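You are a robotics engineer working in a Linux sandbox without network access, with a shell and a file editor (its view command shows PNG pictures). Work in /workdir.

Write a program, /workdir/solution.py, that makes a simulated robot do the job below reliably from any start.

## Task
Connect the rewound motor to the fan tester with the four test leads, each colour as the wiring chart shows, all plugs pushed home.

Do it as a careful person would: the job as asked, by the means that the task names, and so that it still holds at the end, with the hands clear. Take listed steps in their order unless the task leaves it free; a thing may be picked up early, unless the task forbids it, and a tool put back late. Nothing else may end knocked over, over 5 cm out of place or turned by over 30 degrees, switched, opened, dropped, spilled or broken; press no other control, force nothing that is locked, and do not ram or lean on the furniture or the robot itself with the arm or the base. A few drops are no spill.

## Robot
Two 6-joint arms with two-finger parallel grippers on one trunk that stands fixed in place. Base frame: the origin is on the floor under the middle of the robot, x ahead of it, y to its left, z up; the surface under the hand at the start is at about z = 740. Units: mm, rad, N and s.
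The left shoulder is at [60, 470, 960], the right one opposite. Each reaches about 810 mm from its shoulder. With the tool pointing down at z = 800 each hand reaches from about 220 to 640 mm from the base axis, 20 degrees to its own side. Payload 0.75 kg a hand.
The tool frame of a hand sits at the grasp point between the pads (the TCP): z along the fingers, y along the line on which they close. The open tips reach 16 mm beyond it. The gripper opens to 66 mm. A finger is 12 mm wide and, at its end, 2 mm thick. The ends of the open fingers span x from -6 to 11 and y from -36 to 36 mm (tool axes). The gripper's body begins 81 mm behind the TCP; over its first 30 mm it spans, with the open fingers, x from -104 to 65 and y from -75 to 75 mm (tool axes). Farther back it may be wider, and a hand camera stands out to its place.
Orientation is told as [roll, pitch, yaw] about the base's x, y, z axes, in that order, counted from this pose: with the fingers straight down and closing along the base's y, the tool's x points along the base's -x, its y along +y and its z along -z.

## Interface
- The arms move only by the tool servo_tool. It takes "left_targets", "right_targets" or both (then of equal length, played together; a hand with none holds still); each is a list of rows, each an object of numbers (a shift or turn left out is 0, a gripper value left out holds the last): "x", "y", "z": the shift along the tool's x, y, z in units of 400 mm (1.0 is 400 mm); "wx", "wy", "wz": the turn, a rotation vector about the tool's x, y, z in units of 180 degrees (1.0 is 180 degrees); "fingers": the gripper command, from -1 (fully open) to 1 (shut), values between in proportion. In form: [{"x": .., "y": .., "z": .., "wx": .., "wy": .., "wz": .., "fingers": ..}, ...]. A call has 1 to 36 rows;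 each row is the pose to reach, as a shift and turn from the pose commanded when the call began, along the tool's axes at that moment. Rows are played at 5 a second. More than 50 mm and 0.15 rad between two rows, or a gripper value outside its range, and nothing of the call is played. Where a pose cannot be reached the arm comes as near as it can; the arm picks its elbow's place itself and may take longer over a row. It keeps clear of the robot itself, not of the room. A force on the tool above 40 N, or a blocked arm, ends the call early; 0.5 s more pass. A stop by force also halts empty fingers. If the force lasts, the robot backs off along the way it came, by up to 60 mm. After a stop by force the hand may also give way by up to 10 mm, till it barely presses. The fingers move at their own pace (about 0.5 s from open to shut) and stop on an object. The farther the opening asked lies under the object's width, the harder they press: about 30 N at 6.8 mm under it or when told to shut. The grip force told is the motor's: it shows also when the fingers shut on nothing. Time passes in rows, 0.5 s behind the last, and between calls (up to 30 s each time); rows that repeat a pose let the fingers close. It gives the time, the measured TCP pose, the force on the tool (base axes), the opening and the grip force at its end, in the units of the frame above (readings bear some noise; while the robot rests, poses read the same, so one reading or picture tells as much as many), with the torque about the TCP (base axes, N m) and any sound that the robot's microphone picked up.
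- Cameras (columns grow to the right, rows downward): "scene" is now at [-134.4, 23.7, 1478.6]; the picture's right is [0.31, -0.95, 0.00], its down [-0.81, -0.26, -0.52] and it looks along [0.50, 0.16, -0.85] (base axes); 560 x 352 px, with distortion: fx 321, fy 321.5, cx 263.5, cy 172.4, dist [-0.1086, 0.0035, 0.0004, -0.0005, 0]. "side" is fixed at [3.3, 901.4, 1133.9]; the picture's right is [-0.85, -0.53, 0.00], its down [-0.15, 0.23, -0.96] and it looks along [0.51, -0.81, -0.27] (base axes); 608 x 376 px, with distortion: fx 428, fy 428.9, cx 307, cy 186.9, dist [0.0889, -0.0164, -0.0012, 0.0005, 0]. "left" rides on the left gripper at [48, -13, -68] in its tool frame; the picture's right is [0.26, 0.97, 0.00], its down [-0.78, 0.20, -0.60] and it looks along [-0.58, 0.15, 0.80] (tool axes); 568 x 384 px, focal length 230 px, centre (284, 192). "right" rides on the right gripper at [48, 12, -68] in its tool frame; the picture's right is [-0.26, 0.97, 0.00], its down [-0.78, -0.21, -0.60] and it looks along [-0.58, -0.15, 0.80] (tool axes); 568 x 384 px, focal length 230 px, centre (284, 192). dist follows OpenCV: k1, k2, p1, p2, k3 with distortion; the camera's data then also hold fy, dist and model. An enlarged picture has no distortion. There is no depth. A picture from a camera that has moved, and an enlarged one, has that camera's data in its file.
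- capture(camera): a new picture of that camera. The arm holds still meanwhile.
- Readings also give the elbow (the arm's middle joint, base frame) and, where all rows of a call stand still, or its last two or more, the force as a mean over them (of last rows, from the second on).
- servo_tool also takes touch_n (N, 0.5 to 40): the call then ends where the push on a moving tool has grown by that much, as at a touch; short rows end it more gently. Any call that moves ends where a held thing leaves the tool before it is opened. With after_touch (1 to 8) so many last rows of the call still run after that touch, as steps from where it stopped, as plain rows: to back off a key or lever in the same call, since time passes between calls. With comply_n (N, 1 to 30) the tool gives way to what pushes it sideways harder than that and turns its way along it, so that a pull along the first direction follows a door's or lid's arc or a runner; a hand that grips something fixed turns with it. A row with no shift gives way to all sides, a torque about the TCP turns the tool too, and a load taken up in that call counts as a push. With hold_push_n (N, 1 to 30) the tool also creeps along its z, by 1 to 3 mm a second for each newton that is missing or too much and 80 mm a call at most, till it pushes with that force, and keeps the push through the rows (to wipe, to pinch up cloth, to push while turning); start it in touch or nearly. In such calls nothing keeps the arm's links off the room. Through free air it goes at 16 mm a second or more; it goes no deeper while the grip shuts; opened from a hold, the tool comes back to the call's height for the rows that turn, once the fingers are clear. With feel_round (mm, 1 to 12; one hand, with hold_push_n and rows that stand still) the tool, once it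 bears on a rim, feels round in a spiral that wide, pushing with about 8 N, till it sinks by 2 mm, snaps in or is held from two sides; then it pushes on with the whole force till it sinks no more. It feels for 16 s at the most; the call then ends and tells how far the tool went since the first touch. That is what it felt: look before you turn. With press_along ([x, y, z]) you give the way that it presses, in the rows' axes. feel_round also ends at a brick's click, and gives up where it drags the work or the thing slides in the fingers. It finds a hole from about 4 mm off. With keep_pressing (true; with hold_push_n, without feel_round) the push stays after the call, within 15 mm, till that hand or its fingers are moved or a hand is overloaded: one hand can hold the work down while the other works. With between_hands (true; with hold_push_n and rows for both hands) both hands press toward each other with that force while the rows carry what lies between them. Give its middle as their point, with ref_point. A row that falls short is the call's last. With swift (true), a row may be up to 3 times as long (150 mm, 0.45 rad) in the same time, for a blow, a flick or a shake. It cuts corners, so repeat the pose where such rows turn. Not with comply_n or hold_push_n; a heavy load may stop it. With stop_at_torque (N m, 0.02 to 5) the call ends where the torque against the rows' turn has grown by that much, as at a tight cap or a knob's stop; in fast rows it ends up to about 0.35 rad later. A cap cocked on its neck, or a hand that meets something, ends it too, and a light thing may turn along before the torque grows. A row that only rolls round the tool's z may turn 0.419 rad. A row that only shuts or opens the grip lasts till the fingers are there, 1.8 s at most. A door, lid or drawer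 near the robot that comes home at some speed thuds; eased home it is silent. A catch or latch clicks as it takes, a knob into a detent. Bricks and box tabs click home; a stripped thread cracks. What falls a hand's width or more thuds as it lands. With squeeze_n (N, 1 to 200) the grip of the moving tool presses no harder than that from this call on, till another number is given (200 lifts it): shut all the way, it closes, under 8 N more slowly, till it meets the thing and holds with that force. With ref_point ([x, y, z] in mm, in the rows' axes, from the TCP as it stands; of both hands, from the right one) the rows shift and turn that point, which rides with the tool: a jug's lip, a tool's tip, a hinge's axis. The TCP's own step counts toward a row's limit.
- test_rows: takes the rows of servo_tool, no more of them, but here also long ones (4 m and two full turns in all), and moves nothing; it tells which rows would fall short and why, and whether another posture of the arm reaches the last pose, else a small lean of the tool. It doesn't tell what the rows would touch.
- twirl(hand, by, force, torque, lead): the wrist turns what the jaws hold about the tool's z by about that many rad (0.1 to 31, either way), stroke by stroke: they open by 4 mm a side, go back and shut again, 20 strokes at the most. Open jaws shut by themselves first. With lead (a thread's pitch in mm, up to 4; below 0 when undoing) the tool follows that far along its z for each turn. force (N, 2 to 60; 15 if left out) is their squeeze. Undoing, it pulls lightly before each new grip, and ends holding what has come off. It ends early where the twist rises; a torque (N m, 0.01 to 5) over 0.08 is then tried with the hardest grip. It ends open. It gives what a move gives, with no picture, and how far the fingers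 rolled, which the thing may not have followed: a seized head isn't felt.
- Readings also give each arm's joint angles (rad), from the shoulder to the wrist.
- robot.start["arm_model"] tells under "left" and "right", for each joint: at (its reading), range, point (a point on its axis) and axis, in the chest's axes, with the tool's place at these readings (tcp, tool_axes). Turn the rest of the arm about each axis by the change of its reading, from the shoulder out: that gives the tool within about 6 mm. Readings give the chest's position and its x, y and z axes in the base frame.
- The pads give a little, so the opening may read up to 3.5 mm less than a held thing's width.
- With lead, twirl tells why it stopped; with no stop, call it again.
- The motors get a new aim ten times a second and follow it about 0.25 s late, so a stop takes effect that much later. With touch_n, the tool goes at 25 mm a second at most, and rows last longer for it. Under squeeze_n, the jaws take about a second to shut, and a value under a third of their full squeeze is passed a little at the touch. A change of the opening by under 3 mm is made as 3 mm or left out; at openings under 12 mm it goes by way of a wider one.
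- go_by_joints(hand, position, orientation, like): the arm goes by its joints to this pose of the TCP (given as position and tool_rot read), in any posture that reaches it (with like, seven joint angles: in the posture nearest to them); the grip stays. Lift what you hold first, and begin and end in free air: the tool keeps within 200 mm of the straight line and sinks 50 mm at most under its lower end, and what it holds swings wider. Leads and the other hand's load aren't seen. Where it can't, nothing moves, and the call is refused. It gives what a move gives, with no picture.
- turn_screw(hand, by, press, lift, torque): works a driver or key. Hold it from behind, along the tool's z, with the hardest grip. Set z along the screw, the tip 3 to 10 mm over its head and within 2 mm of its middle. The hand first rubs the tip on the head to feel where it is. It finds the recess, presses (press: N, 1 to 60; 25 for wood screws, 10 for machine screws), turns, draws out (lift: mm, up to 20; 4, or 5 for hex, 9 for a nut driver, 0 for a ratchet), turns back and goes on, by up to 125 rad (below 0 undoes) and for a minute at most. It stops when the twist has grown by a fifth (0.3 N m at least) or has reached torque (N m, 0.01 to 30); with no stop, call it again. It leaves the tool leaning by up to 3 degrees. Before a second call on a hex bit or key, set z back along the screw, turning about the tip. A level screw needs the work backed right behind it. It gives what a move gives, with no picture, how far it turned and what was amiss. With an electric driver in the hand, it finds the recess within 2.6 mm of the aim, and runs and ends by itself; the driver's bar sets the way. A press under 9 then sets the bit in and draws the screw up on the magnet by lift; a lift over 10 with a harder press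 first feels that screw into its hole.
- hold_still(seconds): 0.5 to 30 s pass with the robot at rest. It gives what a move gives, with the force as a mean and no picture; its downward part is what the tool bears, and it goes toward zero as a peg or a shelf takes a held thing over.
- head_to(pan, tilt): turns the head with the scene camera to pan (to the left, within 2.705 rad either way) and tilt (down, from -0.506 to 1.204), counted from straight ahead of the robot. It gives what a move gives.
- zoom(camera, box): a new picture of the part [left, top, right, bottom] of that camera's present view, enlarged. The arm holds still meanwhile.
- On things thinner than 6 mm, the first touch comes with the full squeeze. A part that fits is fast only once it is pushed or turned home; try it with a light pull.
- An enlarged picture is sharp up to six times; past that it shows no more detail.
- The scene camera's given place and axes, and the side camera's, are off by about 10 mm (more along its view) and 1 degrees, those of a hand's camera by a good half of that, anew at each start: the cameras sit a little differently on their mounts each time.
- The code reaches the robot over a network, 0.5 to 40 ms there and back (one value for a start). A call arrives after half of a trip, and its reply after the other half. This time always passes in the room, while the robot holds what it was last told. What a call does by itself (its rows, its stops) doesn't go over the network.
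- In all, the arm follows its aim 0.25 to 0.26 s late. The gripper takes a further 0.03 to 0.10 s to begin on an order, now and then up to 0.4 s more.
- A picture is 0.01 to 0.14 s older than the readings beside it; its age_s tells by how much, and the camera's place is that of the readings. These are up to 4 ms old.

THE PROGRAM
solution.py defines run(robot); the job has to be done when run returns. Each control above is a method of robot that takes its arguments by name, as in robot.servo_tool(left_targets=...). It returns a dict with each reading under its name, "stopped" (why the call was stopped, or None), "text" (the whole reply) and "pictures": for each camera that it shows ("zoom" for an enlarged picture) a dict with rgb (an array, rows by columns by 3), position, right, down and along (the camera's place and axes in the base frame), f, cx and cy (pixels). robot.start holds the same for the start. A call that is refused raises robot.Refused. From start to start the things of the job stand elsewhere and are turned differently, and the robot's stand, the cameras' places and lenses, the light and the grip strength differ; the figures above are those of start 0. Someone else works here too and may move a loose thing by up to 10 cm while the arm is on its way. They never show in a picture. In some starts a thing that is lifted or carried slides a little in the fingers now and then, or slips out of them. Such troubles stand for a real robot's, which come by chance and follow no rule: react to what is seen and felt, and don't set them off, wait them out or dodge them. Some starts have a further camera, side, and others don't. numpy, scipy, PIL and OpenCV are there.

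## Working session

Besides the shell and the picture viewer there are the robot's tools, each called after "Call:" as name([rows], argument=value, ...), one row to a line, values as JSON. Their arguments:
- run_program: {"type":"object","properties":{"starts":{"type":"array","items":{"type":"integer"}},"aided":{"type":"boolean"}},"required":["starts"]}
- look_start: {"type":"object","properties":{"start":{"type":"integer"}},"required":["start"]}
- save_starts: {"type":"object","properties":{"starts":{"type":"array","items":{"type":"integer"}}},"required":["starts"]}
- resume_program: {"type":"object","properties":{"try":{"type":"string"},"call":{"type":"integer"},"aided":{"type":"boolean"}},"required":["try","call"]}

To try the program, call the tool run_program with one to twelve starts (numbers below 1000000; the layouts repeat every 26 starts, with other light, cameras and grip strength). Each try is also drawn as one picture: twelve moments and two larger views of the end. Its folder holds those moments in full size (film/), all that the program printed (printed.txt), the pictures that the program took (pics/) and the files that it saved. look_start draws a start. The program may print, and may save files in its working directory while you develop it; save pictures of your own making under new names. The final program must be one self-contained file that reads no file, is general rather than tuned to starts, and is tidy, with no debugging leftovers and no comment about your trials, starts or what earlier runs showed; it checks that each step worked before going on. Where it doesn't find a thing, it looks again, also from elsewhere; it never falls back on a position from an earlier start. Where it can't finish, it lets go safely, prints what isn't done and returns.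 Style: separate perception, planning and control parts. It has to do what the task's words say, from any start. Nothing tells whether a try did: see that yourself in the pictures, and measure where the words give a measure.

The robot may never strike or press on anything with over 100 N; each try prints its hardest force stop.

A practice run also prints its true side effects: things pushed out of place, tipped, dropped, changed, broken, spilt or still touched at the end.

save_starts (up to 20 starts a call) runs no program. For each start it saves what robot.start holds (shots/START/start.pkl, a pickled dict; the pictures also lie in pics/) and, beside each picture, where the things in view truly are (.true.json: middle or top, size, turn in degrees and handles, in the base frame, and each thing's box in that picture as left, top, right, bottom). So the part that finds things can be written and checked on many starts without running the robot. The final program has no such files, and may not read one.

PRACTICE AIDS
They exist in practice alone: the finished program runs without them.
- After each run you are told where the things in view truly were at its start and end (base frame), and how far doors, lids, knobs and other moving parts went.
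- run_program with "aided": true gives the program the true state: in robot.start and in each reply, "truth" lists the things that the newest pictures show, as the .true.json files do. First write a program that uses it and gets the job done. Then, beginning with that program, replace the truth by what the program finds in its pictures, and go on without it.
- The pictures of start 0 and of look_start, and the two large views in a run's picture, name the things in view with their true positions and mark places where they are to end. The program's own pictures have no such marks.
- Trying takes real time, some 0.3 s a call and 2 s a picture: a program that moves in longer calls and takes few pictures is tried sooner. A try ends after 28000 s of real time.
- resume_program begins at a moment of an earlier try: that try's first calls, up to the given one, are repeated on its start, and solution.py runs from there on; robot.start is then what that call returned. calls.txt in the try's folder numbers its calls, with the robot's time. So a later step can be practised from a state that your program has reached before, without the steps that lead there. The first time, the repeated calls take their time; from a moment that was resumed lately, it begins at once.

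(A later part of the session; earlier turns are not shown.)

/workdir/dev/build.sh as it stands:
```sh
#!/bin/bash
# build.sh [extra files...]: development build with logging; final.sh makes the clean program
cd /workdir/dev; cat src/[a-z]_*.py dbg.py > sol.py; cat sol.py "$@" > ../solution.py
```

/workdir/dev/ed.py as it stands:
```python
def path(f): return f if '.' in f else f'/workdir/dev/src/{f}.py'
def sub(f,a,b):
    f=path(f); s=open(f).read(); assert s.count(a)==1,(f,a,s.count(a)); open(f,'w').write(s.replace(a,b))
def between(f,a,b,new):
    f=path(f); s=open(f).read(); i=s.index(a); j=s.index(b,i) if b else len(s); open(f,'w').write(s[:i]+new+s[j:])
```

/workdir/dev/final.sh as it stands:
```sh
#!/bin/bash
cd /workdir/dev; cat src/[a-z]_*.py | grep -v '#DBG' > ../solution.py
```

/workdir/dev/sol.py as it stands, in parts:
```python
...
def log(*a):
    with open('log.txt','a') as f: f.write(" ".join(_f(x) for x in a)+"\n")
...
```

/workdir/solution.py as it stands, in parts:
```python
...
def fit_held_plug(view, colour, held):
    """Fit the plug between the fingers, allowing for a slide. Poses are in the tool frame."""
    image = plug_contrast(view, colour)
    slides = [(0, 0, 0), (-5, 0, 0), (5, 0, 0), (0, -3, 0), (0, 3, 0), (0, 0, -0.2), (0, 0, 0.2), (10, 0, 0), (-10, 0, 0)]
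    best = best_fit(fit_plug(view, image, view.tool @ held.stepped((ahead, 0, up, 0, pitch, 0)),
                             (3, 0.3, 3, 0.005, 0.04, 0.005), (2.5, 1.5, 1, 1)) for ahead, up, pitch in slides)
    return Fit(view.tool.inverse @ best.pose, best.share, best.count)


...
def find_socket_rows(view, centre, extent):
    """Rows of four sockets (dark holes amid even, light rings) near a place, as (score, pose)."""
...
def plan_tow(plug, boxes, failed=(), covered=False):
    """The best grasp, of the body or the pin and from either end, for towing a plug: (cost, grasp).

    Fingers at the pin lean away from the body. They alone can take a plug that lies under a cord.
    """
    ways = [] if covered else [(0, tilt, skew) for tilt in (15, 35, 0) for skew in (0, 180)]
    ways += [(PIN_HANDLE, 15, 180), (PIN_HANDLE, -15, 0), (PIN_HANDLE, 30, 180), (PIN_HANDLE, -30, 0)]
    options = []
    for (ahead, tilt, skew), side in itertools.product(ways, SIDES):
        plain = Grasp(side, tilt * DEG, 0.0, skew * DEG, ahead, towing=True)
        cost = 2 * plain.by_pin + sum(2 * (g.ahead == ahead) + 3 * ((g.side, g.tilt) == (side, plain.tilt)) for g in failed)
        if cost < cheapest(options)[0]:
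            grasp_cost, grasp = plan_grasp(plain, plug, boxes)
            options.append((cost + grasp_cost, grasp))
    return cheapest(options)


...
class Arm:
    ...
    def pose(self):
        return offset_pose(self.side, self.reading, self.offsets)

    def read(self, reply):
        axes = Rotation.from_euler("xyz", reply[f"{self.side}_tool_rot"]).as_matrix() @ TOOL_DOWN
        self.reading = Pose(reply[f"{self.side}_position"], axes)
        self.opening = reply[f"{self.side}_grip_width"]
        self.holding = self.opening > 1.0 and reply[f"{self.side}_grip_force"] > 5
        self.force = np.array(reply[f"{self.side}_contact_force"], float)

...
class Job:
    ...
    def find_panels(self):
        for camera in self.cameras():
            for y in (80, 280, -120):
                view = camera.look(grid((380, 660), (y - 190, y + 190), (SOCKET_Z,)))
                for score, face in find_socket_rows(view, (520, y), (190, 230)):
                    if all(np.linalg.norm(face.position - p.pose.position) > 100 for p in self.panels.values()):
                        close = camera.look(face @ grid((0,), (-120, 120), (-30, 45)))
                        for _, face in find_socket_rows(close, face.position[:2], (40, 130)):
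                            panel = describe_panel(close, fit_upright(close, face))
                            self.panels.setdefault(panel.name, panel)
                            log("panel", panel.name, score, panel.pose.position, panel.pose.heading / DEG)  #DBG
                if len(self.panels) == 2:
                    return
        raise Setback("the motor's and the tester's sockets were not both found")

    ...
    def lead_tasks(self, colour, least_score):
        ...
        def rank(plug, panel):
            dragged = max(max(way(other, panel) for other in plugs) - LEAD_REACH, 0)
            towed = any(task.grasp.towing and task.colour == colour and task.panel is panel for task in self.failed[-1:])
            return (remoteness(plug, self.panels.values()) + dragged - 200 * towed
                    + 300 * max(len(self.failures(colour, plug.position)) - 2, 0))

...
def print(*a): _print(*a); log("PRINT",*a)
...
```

View /workdir/runs/062_start35/film.png

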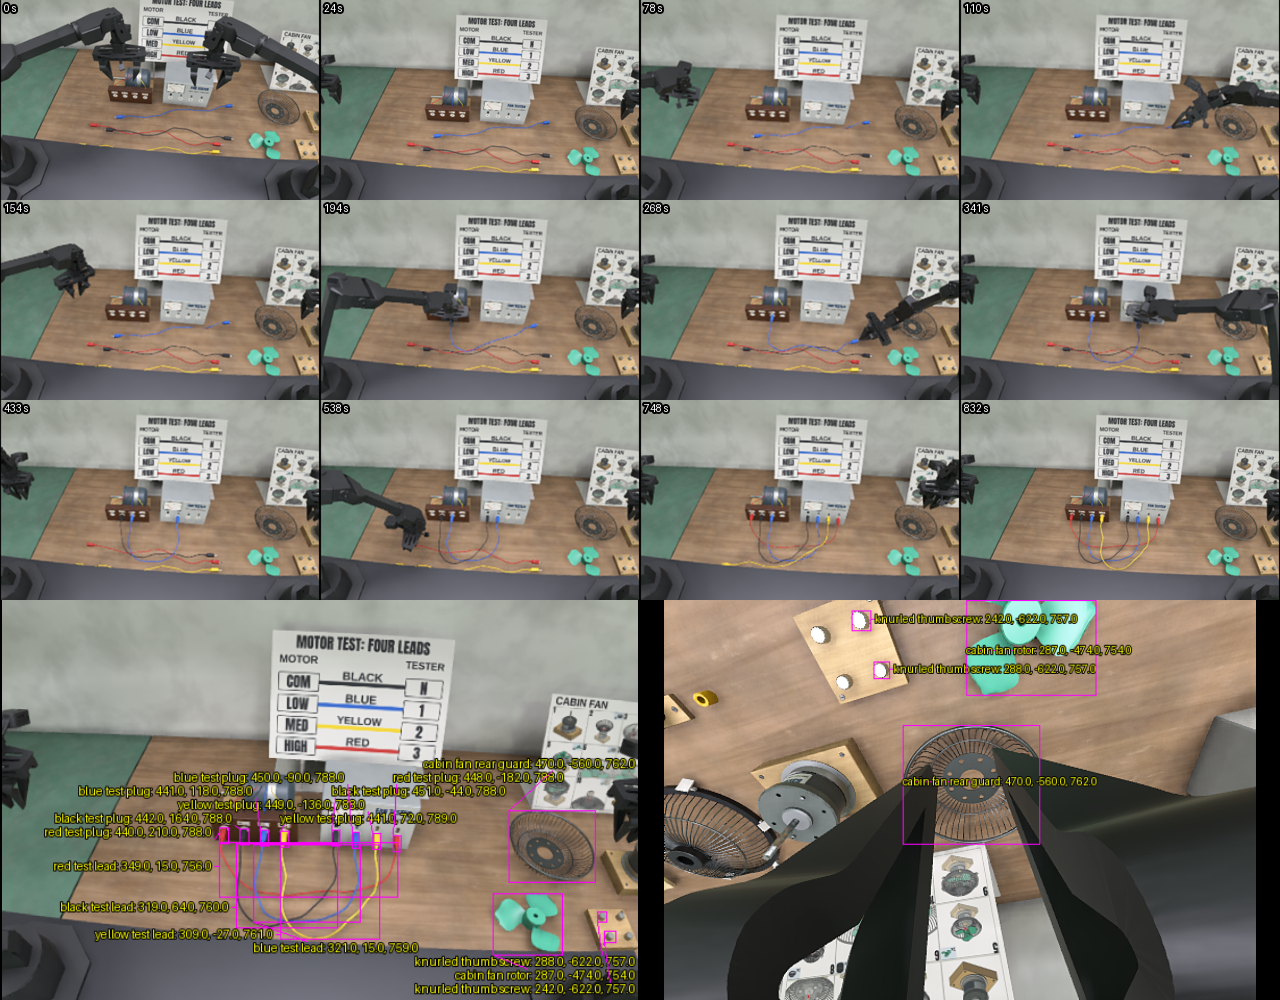

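```bash
cd /workdir; cat dev/src/d_panel.py dev/src/e_chart.py dev/src/h_kin.py; dev/final.sh; awk 'length>120{print FILENAME": "FNR": "length}' solution.py; wc solution.py; python3 - <<'P'
import ast,re,collections
s=open('/workdir/solution.py').read(); t=ast.parse(s)
names=[]
for n in ast.walk(t):
    if isinstance(n,(ast.FunctionDef,ast.ClassDef)): names.append(n.name)
for n in t.body:
    if isinstance(n,ast.Assign):
        for x in ast.walk(n.targets[0]):
            if isinstance(x,ast.Name): names.append(x.id)
    if isinstance(n,(ast.Import,ast.ImportFrom)): names+= [a.asname or a.name for a in n.names]
print([n for n in names if len(re.findall(r'\b'+n+r'\b',s))<2 and not n.startswith('__')])
for f in ast.walk(t):
    if isinstance(f,ast.FunctionDef):
        st={x.id for x in ast.walk(f) if isinstance(x,ast.Name) and isinstance(x.ctx,ast.Store)}|{a.arg for a in f.args.args}
        ld={x.id for x in ast.walk(f) if isinstance(x,ast.Name) and isinstance(x.ctx,ast.Load)}
        u=st-ld-{'_','self'}
        if u: print(f.name,u)
P
```

```text
# =================================================================================================
# Perception: socket panels
# =================================================================================================

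@dataclass
class Panel:
    """An instrument's socket panel: its pose, its print, and the colours plugged in, by socket.

    proud holds the sockets whose plugs have not snapped home yet.
    """
    name: str
    pose: Pose
    pattern: np.ndarray
    words: np.ndarray
    plugs: dict = field(default_factory=dict)
    proud: set = field(default_factory=set)


def facing(face, socket, roll, gap, above=0.0):
    """The pose of a plug that points at a socket with its tip this gap before a panel's face."""
    return face @ Pose((-PIN_TIP - gap, SOCKET_Y[socket], above), turn("x", roll))


def hide_standing_plugs(view, face, sockets):
    for socket in sockets:
        view.hide(face @ grid((-44, 0), SOCKET_Y[socket] + np.array((-8, 8)), (-8, 8)), 0.5)


def shows_plug(view, face, socket, colour):
    """Whether a plug of this colour stands in the socket."""
    top = facing(face, socket, 0.0, -PIN_LENGTH) @ grid(np.arange(-12, 13, 3), (-3, 0, 3), (BODY_WIDTH / 2,))
    log("inspect", colour, view.warp(colour_mask(view, colour), top).mean())  #DBG
    return view.warp(colour_mask(view, colour), top).mean() > 0.3


def circle(radius, count):
    """Points of a circle on a panel's face, about its origin."""
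    angle = np.linspace(0, 2 * np.pi, count, endpoint=False)
    return radius * np.stack([0 * angle, np.cos(angle), np.sin(angle)], 1)


def find_socket_rows(view, centre, extent):
    """Rows of four sockets (dark holes amid even, light rings) near a place, as (score, pose)."""
    light = np.log(blurred(view.rgb[..., 0], 0.7) + 4)
    xs, ys = (np.arange(c - e, c + e, 1.0) for c, e in zip(centre, extent))
    places = grid(xs, ys, (SOCKET_Z,)).reshape(len(xs), len(ys), 3)
    ring = np.stack([view.warp(light, places + point) for point in circle(6.5, 10)])
    holes = np.clip(2 * ring.min(0) - ring.max(0) - view.warp(light, places), 0, 0.5)
    holes = ndimage.maximum_filter(holes * (view.warp(view.clear, places) > 0.9), 3)
    headings = np.arange(-50, 50.1, 1.0) * DEG
    scores = np.zeros((len(headings),) + holes.shape, np.float32)
    for score, heading in zip(scores, headings):
        for y in SOCKET_Y:
            shift = np.array([[1, 0, -y * np.cos(heading)], [0, 1, y * np.sin(heading)]])
            score += cv2.warpAffine(holes, shift, holes.shape[::-1]) / 2
    scores, rows = ndimage.uniform_filter(scores, 3), []
    for _ in range(2):
        angle, i, j = np.unravel_index(scores.argmax(), scores.shape)
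        rows.append((scores[angle, i, j], level_pose(*places[i, j], headings[angle])))
        scores[:, np.linalg.norm(places - places[i, j], axis=2) < 170] = 0
    return best_apart(rows, 0.8)


def face_points(ys, zs):
    """Points of a panel's face as the rows and columns of a picture taken from the front."""
    return np.stack(np.broadcast_arrays(0.0, ys[None, ::-1], zs[::-1, None]), -1)


def face_pattern(view, pose, margin=(0, 0)):
    """The print about the sockets, 1 mm a pixel and freed of shading, and where it can be seen."""
    aside, up = margin
    pixels = view.project(pose @ face_points(np.arange(-95.0 - aside, 96 + aside), np.arange(-15.0 - up, 33 + up)))
    seen = (sample(view.clear, pixels) > 0.9).astype(np.float32)
    light = np.sqrt(sample(view.rgb[..., 0], pixels)) * seen
    fine, coarse = (blurred(light, sigma) / (blurred(seen, sigma) + 1e-3) for sigma in (1.2, 5.0))
    return (fine - coarse) * seen, seen


def match_face(view, panel, guess, reach):
    """Where a panel's print shows within reach (aside, up) of a guess, or nearer or farther: (correlation, pose)."""
    pattern, weight = panel.pattern.copy(), np.ones_like(panel.pattern)
    for socket in panel.plugs:
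        column = int(95 - SOCKET_Y[socket])
        pattern[22:, column - 16:column + 17] = weight[22:, column - 16:column + 17] = 0

    def best_at(depth, roll):
        pose = guess @ Pose((-depth * (guess.inverse @ view.camera.position)[0], 0, 0), turn("x", roll * DEG))
        image, seen = face_pattern(view, pose, reach)
        product, shown, power = (cv2.matchTemplate(first, second, cv2.TM_CCORR) for first, second in (
            (image, pattern), (seen, pattern ** 2), (image ** 2, weight)))
        scores = product / np.sqrt(np.maximum(shown, 0.5 * (pattern ** 2).sum()) * np.maximum(power, 1.0))
        row, column = np.unravel_index(scores.argmax(), scores.shape)
        return scores.max(), pose @ Pose((0, reach[0] - column, reach[1] - row)), depth, roll

    best = (0.0, guess, 0.0, 0.0)
    for depths, rolls in ((np.arange(-0.3, 0.31, 0.05), np.arange(-12, 13, 4)), ((-0.02, 0, 0.02), (-1.5, 0, 1.5))):
        best = max((best_at(*trial) for trial in grid(depths, rolls) + best[2:]), key=lambda match: match[0])
    return best[:2]


def fit_sockets(views, guess, spread, reaches, prior=None):
    """Fit a panel's pose to its rings and holes, in views taken from one camera pose."""
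    lights = [blurred(view.rgb[..., 0], 0.7) for view in views]

    def outline(pose):
        edges = []
        for radius, count, sign, step in ((RING_RADIUS, 48, 1, 5.0), (HOLE_RADIUS, 20, -1, 20.0)):
            outward = np.tile(circle(1.0, count), (4, 1))
            points = radius * outward + np.repeat(grid((0,), SOCKET_Y, (0,)), count, 0)
            for view, light in zip(views, lights):
                normals = outline_normals(view, pose, points, np.cross((1, 0, 0), outward), outward)
                edges.append(Edges(view, sign * light, points, normals, step))
        return edges

    return fit_outline(outline, guess, spread, reaches, prior)


def row_slip(view, panel, face):
    """How far aside of this pose, by whole sockets, a panel's words are read; None if none is read."""
    ranked = sorted(((socket_words(view, face @ Pose((0, slip, 0))) * panel.words).sum(1).max(), slip)
                    for slip in SOCKET_PITCH * np.arange(-2, 3))
    (second, _), (best, slip) = ranked[-2:]
    log("words", best, second, slip)  #DBG
    return slip if best > max(0.92, second + 0.06) else None


def locate_sockets(view, panel, guess):
    """A panel near a guess in a hand's view: (pose, likeness of its print, whether its words bear that out)."""
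    likeness, face = match_face(view, panel, guess, (100, 44))
    for _ in range(2):
        bare = copy.copy(view)
        hide_standing_plugs(bare, face, panel.plugs)
        fit = fit_sockets([bare], face, (20, 20, 20, 0.1, 0.1, 0.1), (3, 2, 1, 1), guess)
        dbg(view, "high", ringpts(fit.pose))  #DBG
        log("lookout", likeness, fmt(guess.step_to(fit.pose)), fit.share, fit.count)  #DBG
        face = fit.pose if fit.share > 0.4 else face
        slip = row_slip(view, panel, face)
        if not slip:
            break
        face = face @ Pose((0, slip, 0))
    return face, likeness, slip == 0


def stood_on_bench(view, face):
    """The upright pose, at the sockets' known height, that shows them where this pose does."""
    ends = view.on_plane(view.project(face @ grid((0,), SOCKET_Y[::3], (0,))), Pose((0, 0, SOCKET_Z)), 2)
    across = ends[0] - ends[1]
    return level_pose(*ends.mean(0)[:2], SOCKET_Z, np.arctan2(-across[0], across[1]))


def fit_upright(view, guess):
    """Fit the pose of a panel that stands on the bench to a view from afar."""
    return stood_on_bench(view, fit_sockets([view], guess, (3, 3, 0.3, 0.003, 0.003, 0.05), (2, 1, 1)).pose)


def follow_panel(view, panel):
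    """A panel's pose in a view from afar. It is the old one unless the words show it elsewhere."""
    for swing in (0, 15, -15, 28, -28):
        likeness, face = match_face(view, panel, panel.pose @ Pose(axes=turn("z", swing * DEG)), (115, 50))
        face = stood_on_bench(view, face)
        moved = panel.pose.step_to(face)
        log("track", panel.name, swing, likeness, fmt(moved))  #DBG
        if likeness > 0.45 and np.linalg.norm(moved[:3]) < 4 and abs(moved[5]) < 2 * DEG:
            break
        if likeness > 0.55:
            bare = copy.copy(view)
            hide_standing_plugs(bare, face, panel.plugs)
            face = fit_upright(bare, face)
            slip = row_slip(view, panel, face)
            if slip is not None:
                return face @ Pose((0, slip, 0))
    return panel.pose


def describe_panel(view, face):
    """The panel at this pose. The motor's is dark and the tester's light."""
    ring, ground = (np.median(view.warp(view.rgb[..., 1], face @ circle(radius, 12) + face.axes[:, 1] * 23))
                    for radius in (6.5, 15.0))
    name = "motor" if ground < 0.5 * ring else "tester"
    return Panel(name, face, face_pattern(view, face)[0], socket_words(view, face))

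# =================================================================================================
# Perception: the wiring chart
# =================================================================================================

def ink_colour(passed):
    """The name of an ink that lets this share of the paper's red, green and blue through."""
    red, green, blue = passed
    if max(passed) - min(passed) < 0.15:
        return "black"
    return "blue" if blue > red else "yellow" if green - blue > red - green else "red"


def find_chart_bars(view, middle):
    """The chart's coloured bars about an upright plane through a point, or None.

    Returns each colour's left and right end in that plane, which need not be the board's own.
    """
    plane = Pose(middle) @ face_points(np.arange(-560.0, 561), np.arange(-200.0, 261))
    image = blurred(view.warp(view.rgb, plane), 0.8)
    paper = cv2.morphologyEx(image, cv2.MORPH_CLOSE, np.ones((45, 1))) + 1
    passed = image / paper
    ink = (passed.min(2) < 0.68) & (paper.min(2) > 0.6 * paper.max(2)) & (paper.min(2) > 60)
    labels, _ = ndimage.label(ndimage.binary_opening(ink, np.ones((5, 21))))
    bars = {colour: [] for colour in COLOURS}
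    for index, (_, span) in enumerate(ndimage.find_objects(labels), 1):
        if 130 < span.stop - span.start < 300:
            rows, columns = np.nonzero(labels == index)
            line = np.polyfit(columns, rows, 1)
            if np.std(rows - np.polyval(line, columns)) < 4.5:
                ends = [plane[0, x] - (0, 0, np.polyval(line, x)) for x in (span.start, span.stop - 1)]
                bars[ink_colour(np.median(passed[rows, columns], 0))].append(np.array(ends))

    def unevenness(stack):
        steps = np.diff(sorted(stack, key=lambda bar: bar[0, 2]), axis=0)
        return np.abs(steps - steps.mean(0)).max()

    stack = min(itertools.product(*bars.values()), key=unevenness, default=None)
    return dict(zip(COLOURS, stack)) if stack and unevenness(stack) < 12 else None


def word_shape(patch):
    """The word amid a patch, brought to a standard place and size."""
    ink = np.abs(patch - np.median(np.r_[patch[0], patch[-1], patch[:, 0], patch[:, -1]]))
    strength = np.percentile(ink, 97) + 1e-3
    labels, _ = ndimage.label(ink > 0.45 * strength)
    rim = np.r_[labels[0], labels[-1], labels[:, 0], labels[:, -1], 0]
    rows, columns = np.nonzero(~np.isin(labels, rim))
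    if len(rows) < 20:
        return np.zeros(48 * 24)
    places = grid(np.linspace(-2.1, 2.1, 48), np.linspace(-2.0, 2.0, 24))
    places = places * (columns.std(), rows.std()) + (columns.mean(), rows.mean())
    shape = blurred(sample(ink.astype(np.float32), places).reshape(48, 24), 1.0).ravel()
    return unit(shape - shape.mean())


def chart_words(view, bars, end):
    """The shapes of the words at the left (0) or right (1) ends of the bars, in COLOURS' order."""
    rows = sorted(COLOURS, key=lambda colour: -bars[colour][0, 2])
    ends = view.project(np.concatenate([bars[colour] for colour in rows]))
    to_picture = cv2.findHomography(grid(range(4), (0, 1)), ends)[0]
    box = grid(np.linspace(-0.345, 0.345, 48), np.linspace(-0.195, 0.195, 86)).reshape(48, 86, 2)
    boxes = [box + (rows.index(colour), 1.235 if end else -0.235) for colour in COLOURS]
    return np.array([word_shape(sample(view.rgb[..., 1], cv2.perspectiveTransform(box, to_picture)))
                     for box in boxes])


def socket_words(view, pose):
    """The shapes of the words printed above a panel's sockets."""
    patch = face_points(np.arange(-22, 22, 0.4), np.arange(11, 32, 0.4))
    return np.array([word_shape(view.warp(view.rgb[..., 1], pose @ (patch + (0, y, 0)))) for y in SOCKET_Y])


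def match_words(on_chart, on_panel):
    """Each colour's socket by the likeness of the words, or None if that is in doubt."""
    likeness = on_chart @ on_panel.T
    ranked = sorted((likeness[range(4), order].sum(), order) for order in itertools.permutations(range(4)))
    (second, _), (best, order) = ranked[-2:]
    return dict(zip(COLOURS, order)) if best > 2.2 and best - second > 0.15 else None

# =================================================================================================
# Planning: the arms' kinematics
# =================================================================================================

SHOULDERS = {side: np.array([60.0, 470.0 * sign, 960.0]) for side, sign in SIDES.items()}
UPPER_ARM, FOREARM, HAND_LENGTH = 305.8, 300.0, 200.0
JOINT_SLACK = np.array([0.008, 0.028, 0.02, 0.022, 0.012, 0.03])
JOINT_FRICTION = np.array([0.003, 0.012, 0.007, 0.0055, 0.008, 0.0045])  # as the bend that it holds
JOINT_STIFFNESS = np.array([60e3, 250e3, 270e3, 25e3, 70e3, 10e3])  # N mm to a radian

# The usual errors: of the joints' readings, of the head's view of the bench, of a panel's pose as a hand sees it.
OFFSET_SPREAD = np.array([1.4, 1.4, 1.2, 4.0, 1.5, 1.2]) * DEG
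HEAD_SPREAD = 20.0
SIGHTING_SPREAD = np.array([1.5, 1.5, 1.5, 0.4 * DEG, 3 * DEG, 0.6 * DEG])


def joint_angles(side, pose):
    """Waist, upper arm's lean, elbow, forearm roll, wrist bend and wrist roll for a tool pose.

    Where the wrist lies out of reach, the arm is told as stretched toward it.
    """
    x, y, z = pose.position - HAND_LENGTH * pose.axes[:, 2] - SHOULDERS[side]
    span, waist, slope = np.linalg.norm((x, y, z)), np.arctan2(y, x), np.arctan2(np.hypot(x, y), z)
    raised, dropped = (np.arccos(np.clip((a * a + span * span - b * b) / (2 * a * span), -1, 1))
                       for a, b in ((UPPER_ARM, FOREARM), (FOREARM, UPPER_ARM)))
    hand = turn("zy", waist, slope + dropped).T @ pose.axes
    return np.array([waist, slope - raised, raised + dropped, np.arctan2(hand[1, 2], hand[0, 2]),
                     np.arccos(np.clip(hand[2, 2], -1, 1)), np.arctan2(hand[2, 1], -hand[2, 0])])


def arm_frames(side, joints):
    """The poses of elbow, wrist and tool at these joint angles."""
    waist, lean, elbow, *hand = joints
    upper = Pose(SHOULDERS[side], turn("zy", waist, lean)) @ Pose((0, 0, UPPER_ARM), turn("y", elbow))
    wrist = upper @ Pose((0, 0, FOREARM), turn("zyz", *hand))
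    return upper, wrist, wrist @ Pose((0, 0, HAND_LENGTH))


def offset_pose(side, pose, offsets):
    """Where a tool pose comes to lie when the joints are turned by these offsets."""
    joints = joint_angles(side, pose)
    return pose @ arm_frames(side, joints)[2].inverse @ arm_frames(side, joints + offsets)[2]


def jacobian(side, pose):
    """How the tool's position and its turn about the base's axes change with each joint."""
    joints = joint_angles(side, pose)
    here = arm_frames(side, joints)[2]
    steps = np.array([here.step_to(arm_frames(side, joints + nudge)[2]) for nudge in np.eye(6) * 1e-5]) / 1e-5
    return np.r_[here.axes @ steps.T[:3], here.axes @ steps.T[3:]]


@dataclass
class Sighting:
    """A panel's pose as the head saw it and, in the tool frame, as a hand did at this reading."""
    side: str
    reading: Pose
    by_head: Pose
    by_hand: Pose


def fit_offsets(sightings):
    """The offsets of the joints' readings, by side, and the head camera's shift that make sightings agree.

    Each hand sights one panel, which the head may have put a little wrong on top of that shift.
    """
    spread = np.r_[OFFSET_SPREAD, 3, 3, 0, 0, 0, DEG]

    def unpack(values):
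        offsets, errors = np.hsplit(values[2:].reshape(2, -1) * spread, 2)
        return dict(zip(SIDES, offsets)), np.r_[values[:2] * HEAD_SPREAD, 0], dict(zip(SIDES, errors))

    def misses(values):
        offsets, shift, errors = unpack(values)
        return np.concatenate([values] + [
            (offset_pose(s.side, s.reading, offsets[s.side]) @ s.by_hand).step_to(
                s.by_head.shifted(shift).stepped(errors[s.side])) / SIGHTING_SPREAD for s in sightings])

    return unpack(least_squares(misses, np.zeros(2 + 2 * len(spread)), loss="soft_l1", f_scale=2.0).x)[:2]
solution.py: 542: 122
solution.py: 1146: 124
solution.py: 1979: 121
 2088 12127 99748 solution.py
[]
find_socket_rows {'score'}
find_panels {'score'}
```

```bash
cd /workdir; python3 - <<'P'
import glob,re,numpy as np
for f in sorted(glob.glob('runs/05[0367]*/log.txt')+glob.glob('runs/06[02]*/log.txt')):
    for l in open(f):
        n=[float(x) for x in re.findall(r'-?\d+\.?\d*',l)]
        if l.startswith('track') and n[1]>0.55 and np.hypot(n[2],n[3])>12: print(f[5:16],l.strip())
        if l.startswith('SEEN') and np.hypot(n[0],n[1])>28: print(f[5:16],l.strip())
        if l.startswith('held') and np.linalg.norm(n[:3])>7: print(f[5:16],l.strip())
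        if 'stopped' in l and 'force on the tool' not in l: print(f[5:16],l.strip())
        if 'heard' in l and 'snap' not in l: print(f[5:16],l.strip())
P
```

```text
050_start1/ track tester 0 0.56 [-158.3  -17.9    0. ][ 0.   0.  -8.2]
050_start1/ track tester -28 0.60 [-164.1  -22.6    0. ][  0.    0.  -30.2]
050_start18 track motor 0 0.65 [ -0. -47.   0.][0. 0. 0.]
050_start4/ track motor 0 0.88 [ 8.2 10.5  0. ][ 0.   0.  -3.7]
053_start3/ heard: pop call 575
056_start7/ held [-5.   0.3  4.9][ 0.   0.2 -0.1] abs [-6.5  0.3  0.4][-0.   5.2 -0.1] 0.99 72
057_start26 held [ 1.9 -0.2 -6.9][-0.   0.3  0. ] abs [ 0.8 -0.2 -9.1][-0.  10.3  0. ] 0.33 26
057_start31 track tester -28 0.56 [-196.2  -25.2    0. ][  0.    0.  -32.9]
057_start34 track motor 0 0.76 [ -0. -45.   0.][ 0.  0. -0.]
057_start34 SEEN [ -1.2 -61.7   1.6][  -0.    -0.  -177.1] 0.00
057_start34 SEEN [-38.7 -71.9   0.5][0.  0.  1.5] 0.35
057_start34 SEEN [50.6 63.9 -5.6][ 0.   0.  -1.3] 0.00
057_start34 SEEN [ 58.6 -54.7  -0.5][ 0.   0.  26.9] 0.00
060_start31 track motor 0 0.60 [  0.8 -89.9   0. ][ 0.  0. -0.]
060_start34 track motor 0 0.77 [  0. -45.   0.][0. 0. 0.]
060_start37 held [-6.1  0.2  4.5][ 0.   0.8 -0. ] abs [4.4 0.2 0.5][ 0.   0.8 -0. ] 1.00 45
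062_start32 track tester 0 0.59 [-0. 46.  0.][0. 0. 0.]
062_start35 track motor 0 0.56 [  0. -91.   0.][ 0.  0. -0.]
062_start35 track tester 0 0.56 [-160.3    3.3    0. ][ 0.   0.  -8.4]
062_start35 track tester -15 0.56 [-163.    -4.3    0. ][  0.    0.  -14.1]
```

```bash
cd /workdir/dev; sed -n '542p;1146p;1979p' ../solution.py; python3 - <<'P'
from ed import *
sub('c_plug','''    slides = [(0, 0, 0), (-5, 0, 0), (5, 0, 0), (0, -3, 0), (0, 3, 0), (0, 0, -0.2), (0, 0, 0.2), (10, 0, 0), (-10, 0, 0)]
''','''    slides = [(0, 0, 0), (-5, 0, 0), (5, 0, 0), (0, -3, 0), (0, 3, 0), (0, 0, -0.2), (0, 0, 0.2),
              (10, 0, 0), (-10, 0, 0)]
''')
sub('i_plan','''        cost = 2 * plain.by_pin + sum(2 * (g.ahead == ahead) + 3 * ((g.side, g.tilt) == (side, plain.tilt)) for g in failed)
''','''        repeats = sum(2 * (g.ahead == ahead) + 3 * ((g.side, g.tilt) == (side, plain.tilt)) for g in failed)
        cost = 2 * plain.by_pin + repeats
''')
sub('t_job','''            towed = any(task.grasp.towing and task.colour == colour and task.panel is panel for task in self.failed[-1:])
''','''            towed = any(last.grasp.towing and last.colour == colour and last.panel is panel
                        for last in self.failed[-1:])
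''')
sub('t_job','for score, face in find_socket_rows(view, (520, y), (190, 230)):','for _, face in find_socket_rows(view, (520, y), (190, 230)):')
sub('t_job','log("panel", panel.name, score, panel.pose.position','log("panel", panel.name, panel.pose.position')
P
./final.sh; awk 'length>120{print FILENAME": "FNR": "length}' ../solution.py; ./build.sh; cd ..; python3 -c "import solution"
```

```text
    slides = [(0, 0, 0), (-5, 0, 0), (5, 0, 0), (0, -3, 0), (0, 3, 0), (0, 0, -0.2), (0, 0, 0.2), (10, 0, 0), (-10, 0, 0)]
        cost = 2 * plain.by_pin + sum(2 * (g.ahead == ahead) + 3 * ((g.side, g.tilt) == (side, plain.tilt)) for g in failed)
            towed = any(task.grasp.towing and task.colour == colour and task.panel is panel for task in self.failed[-1:])
```

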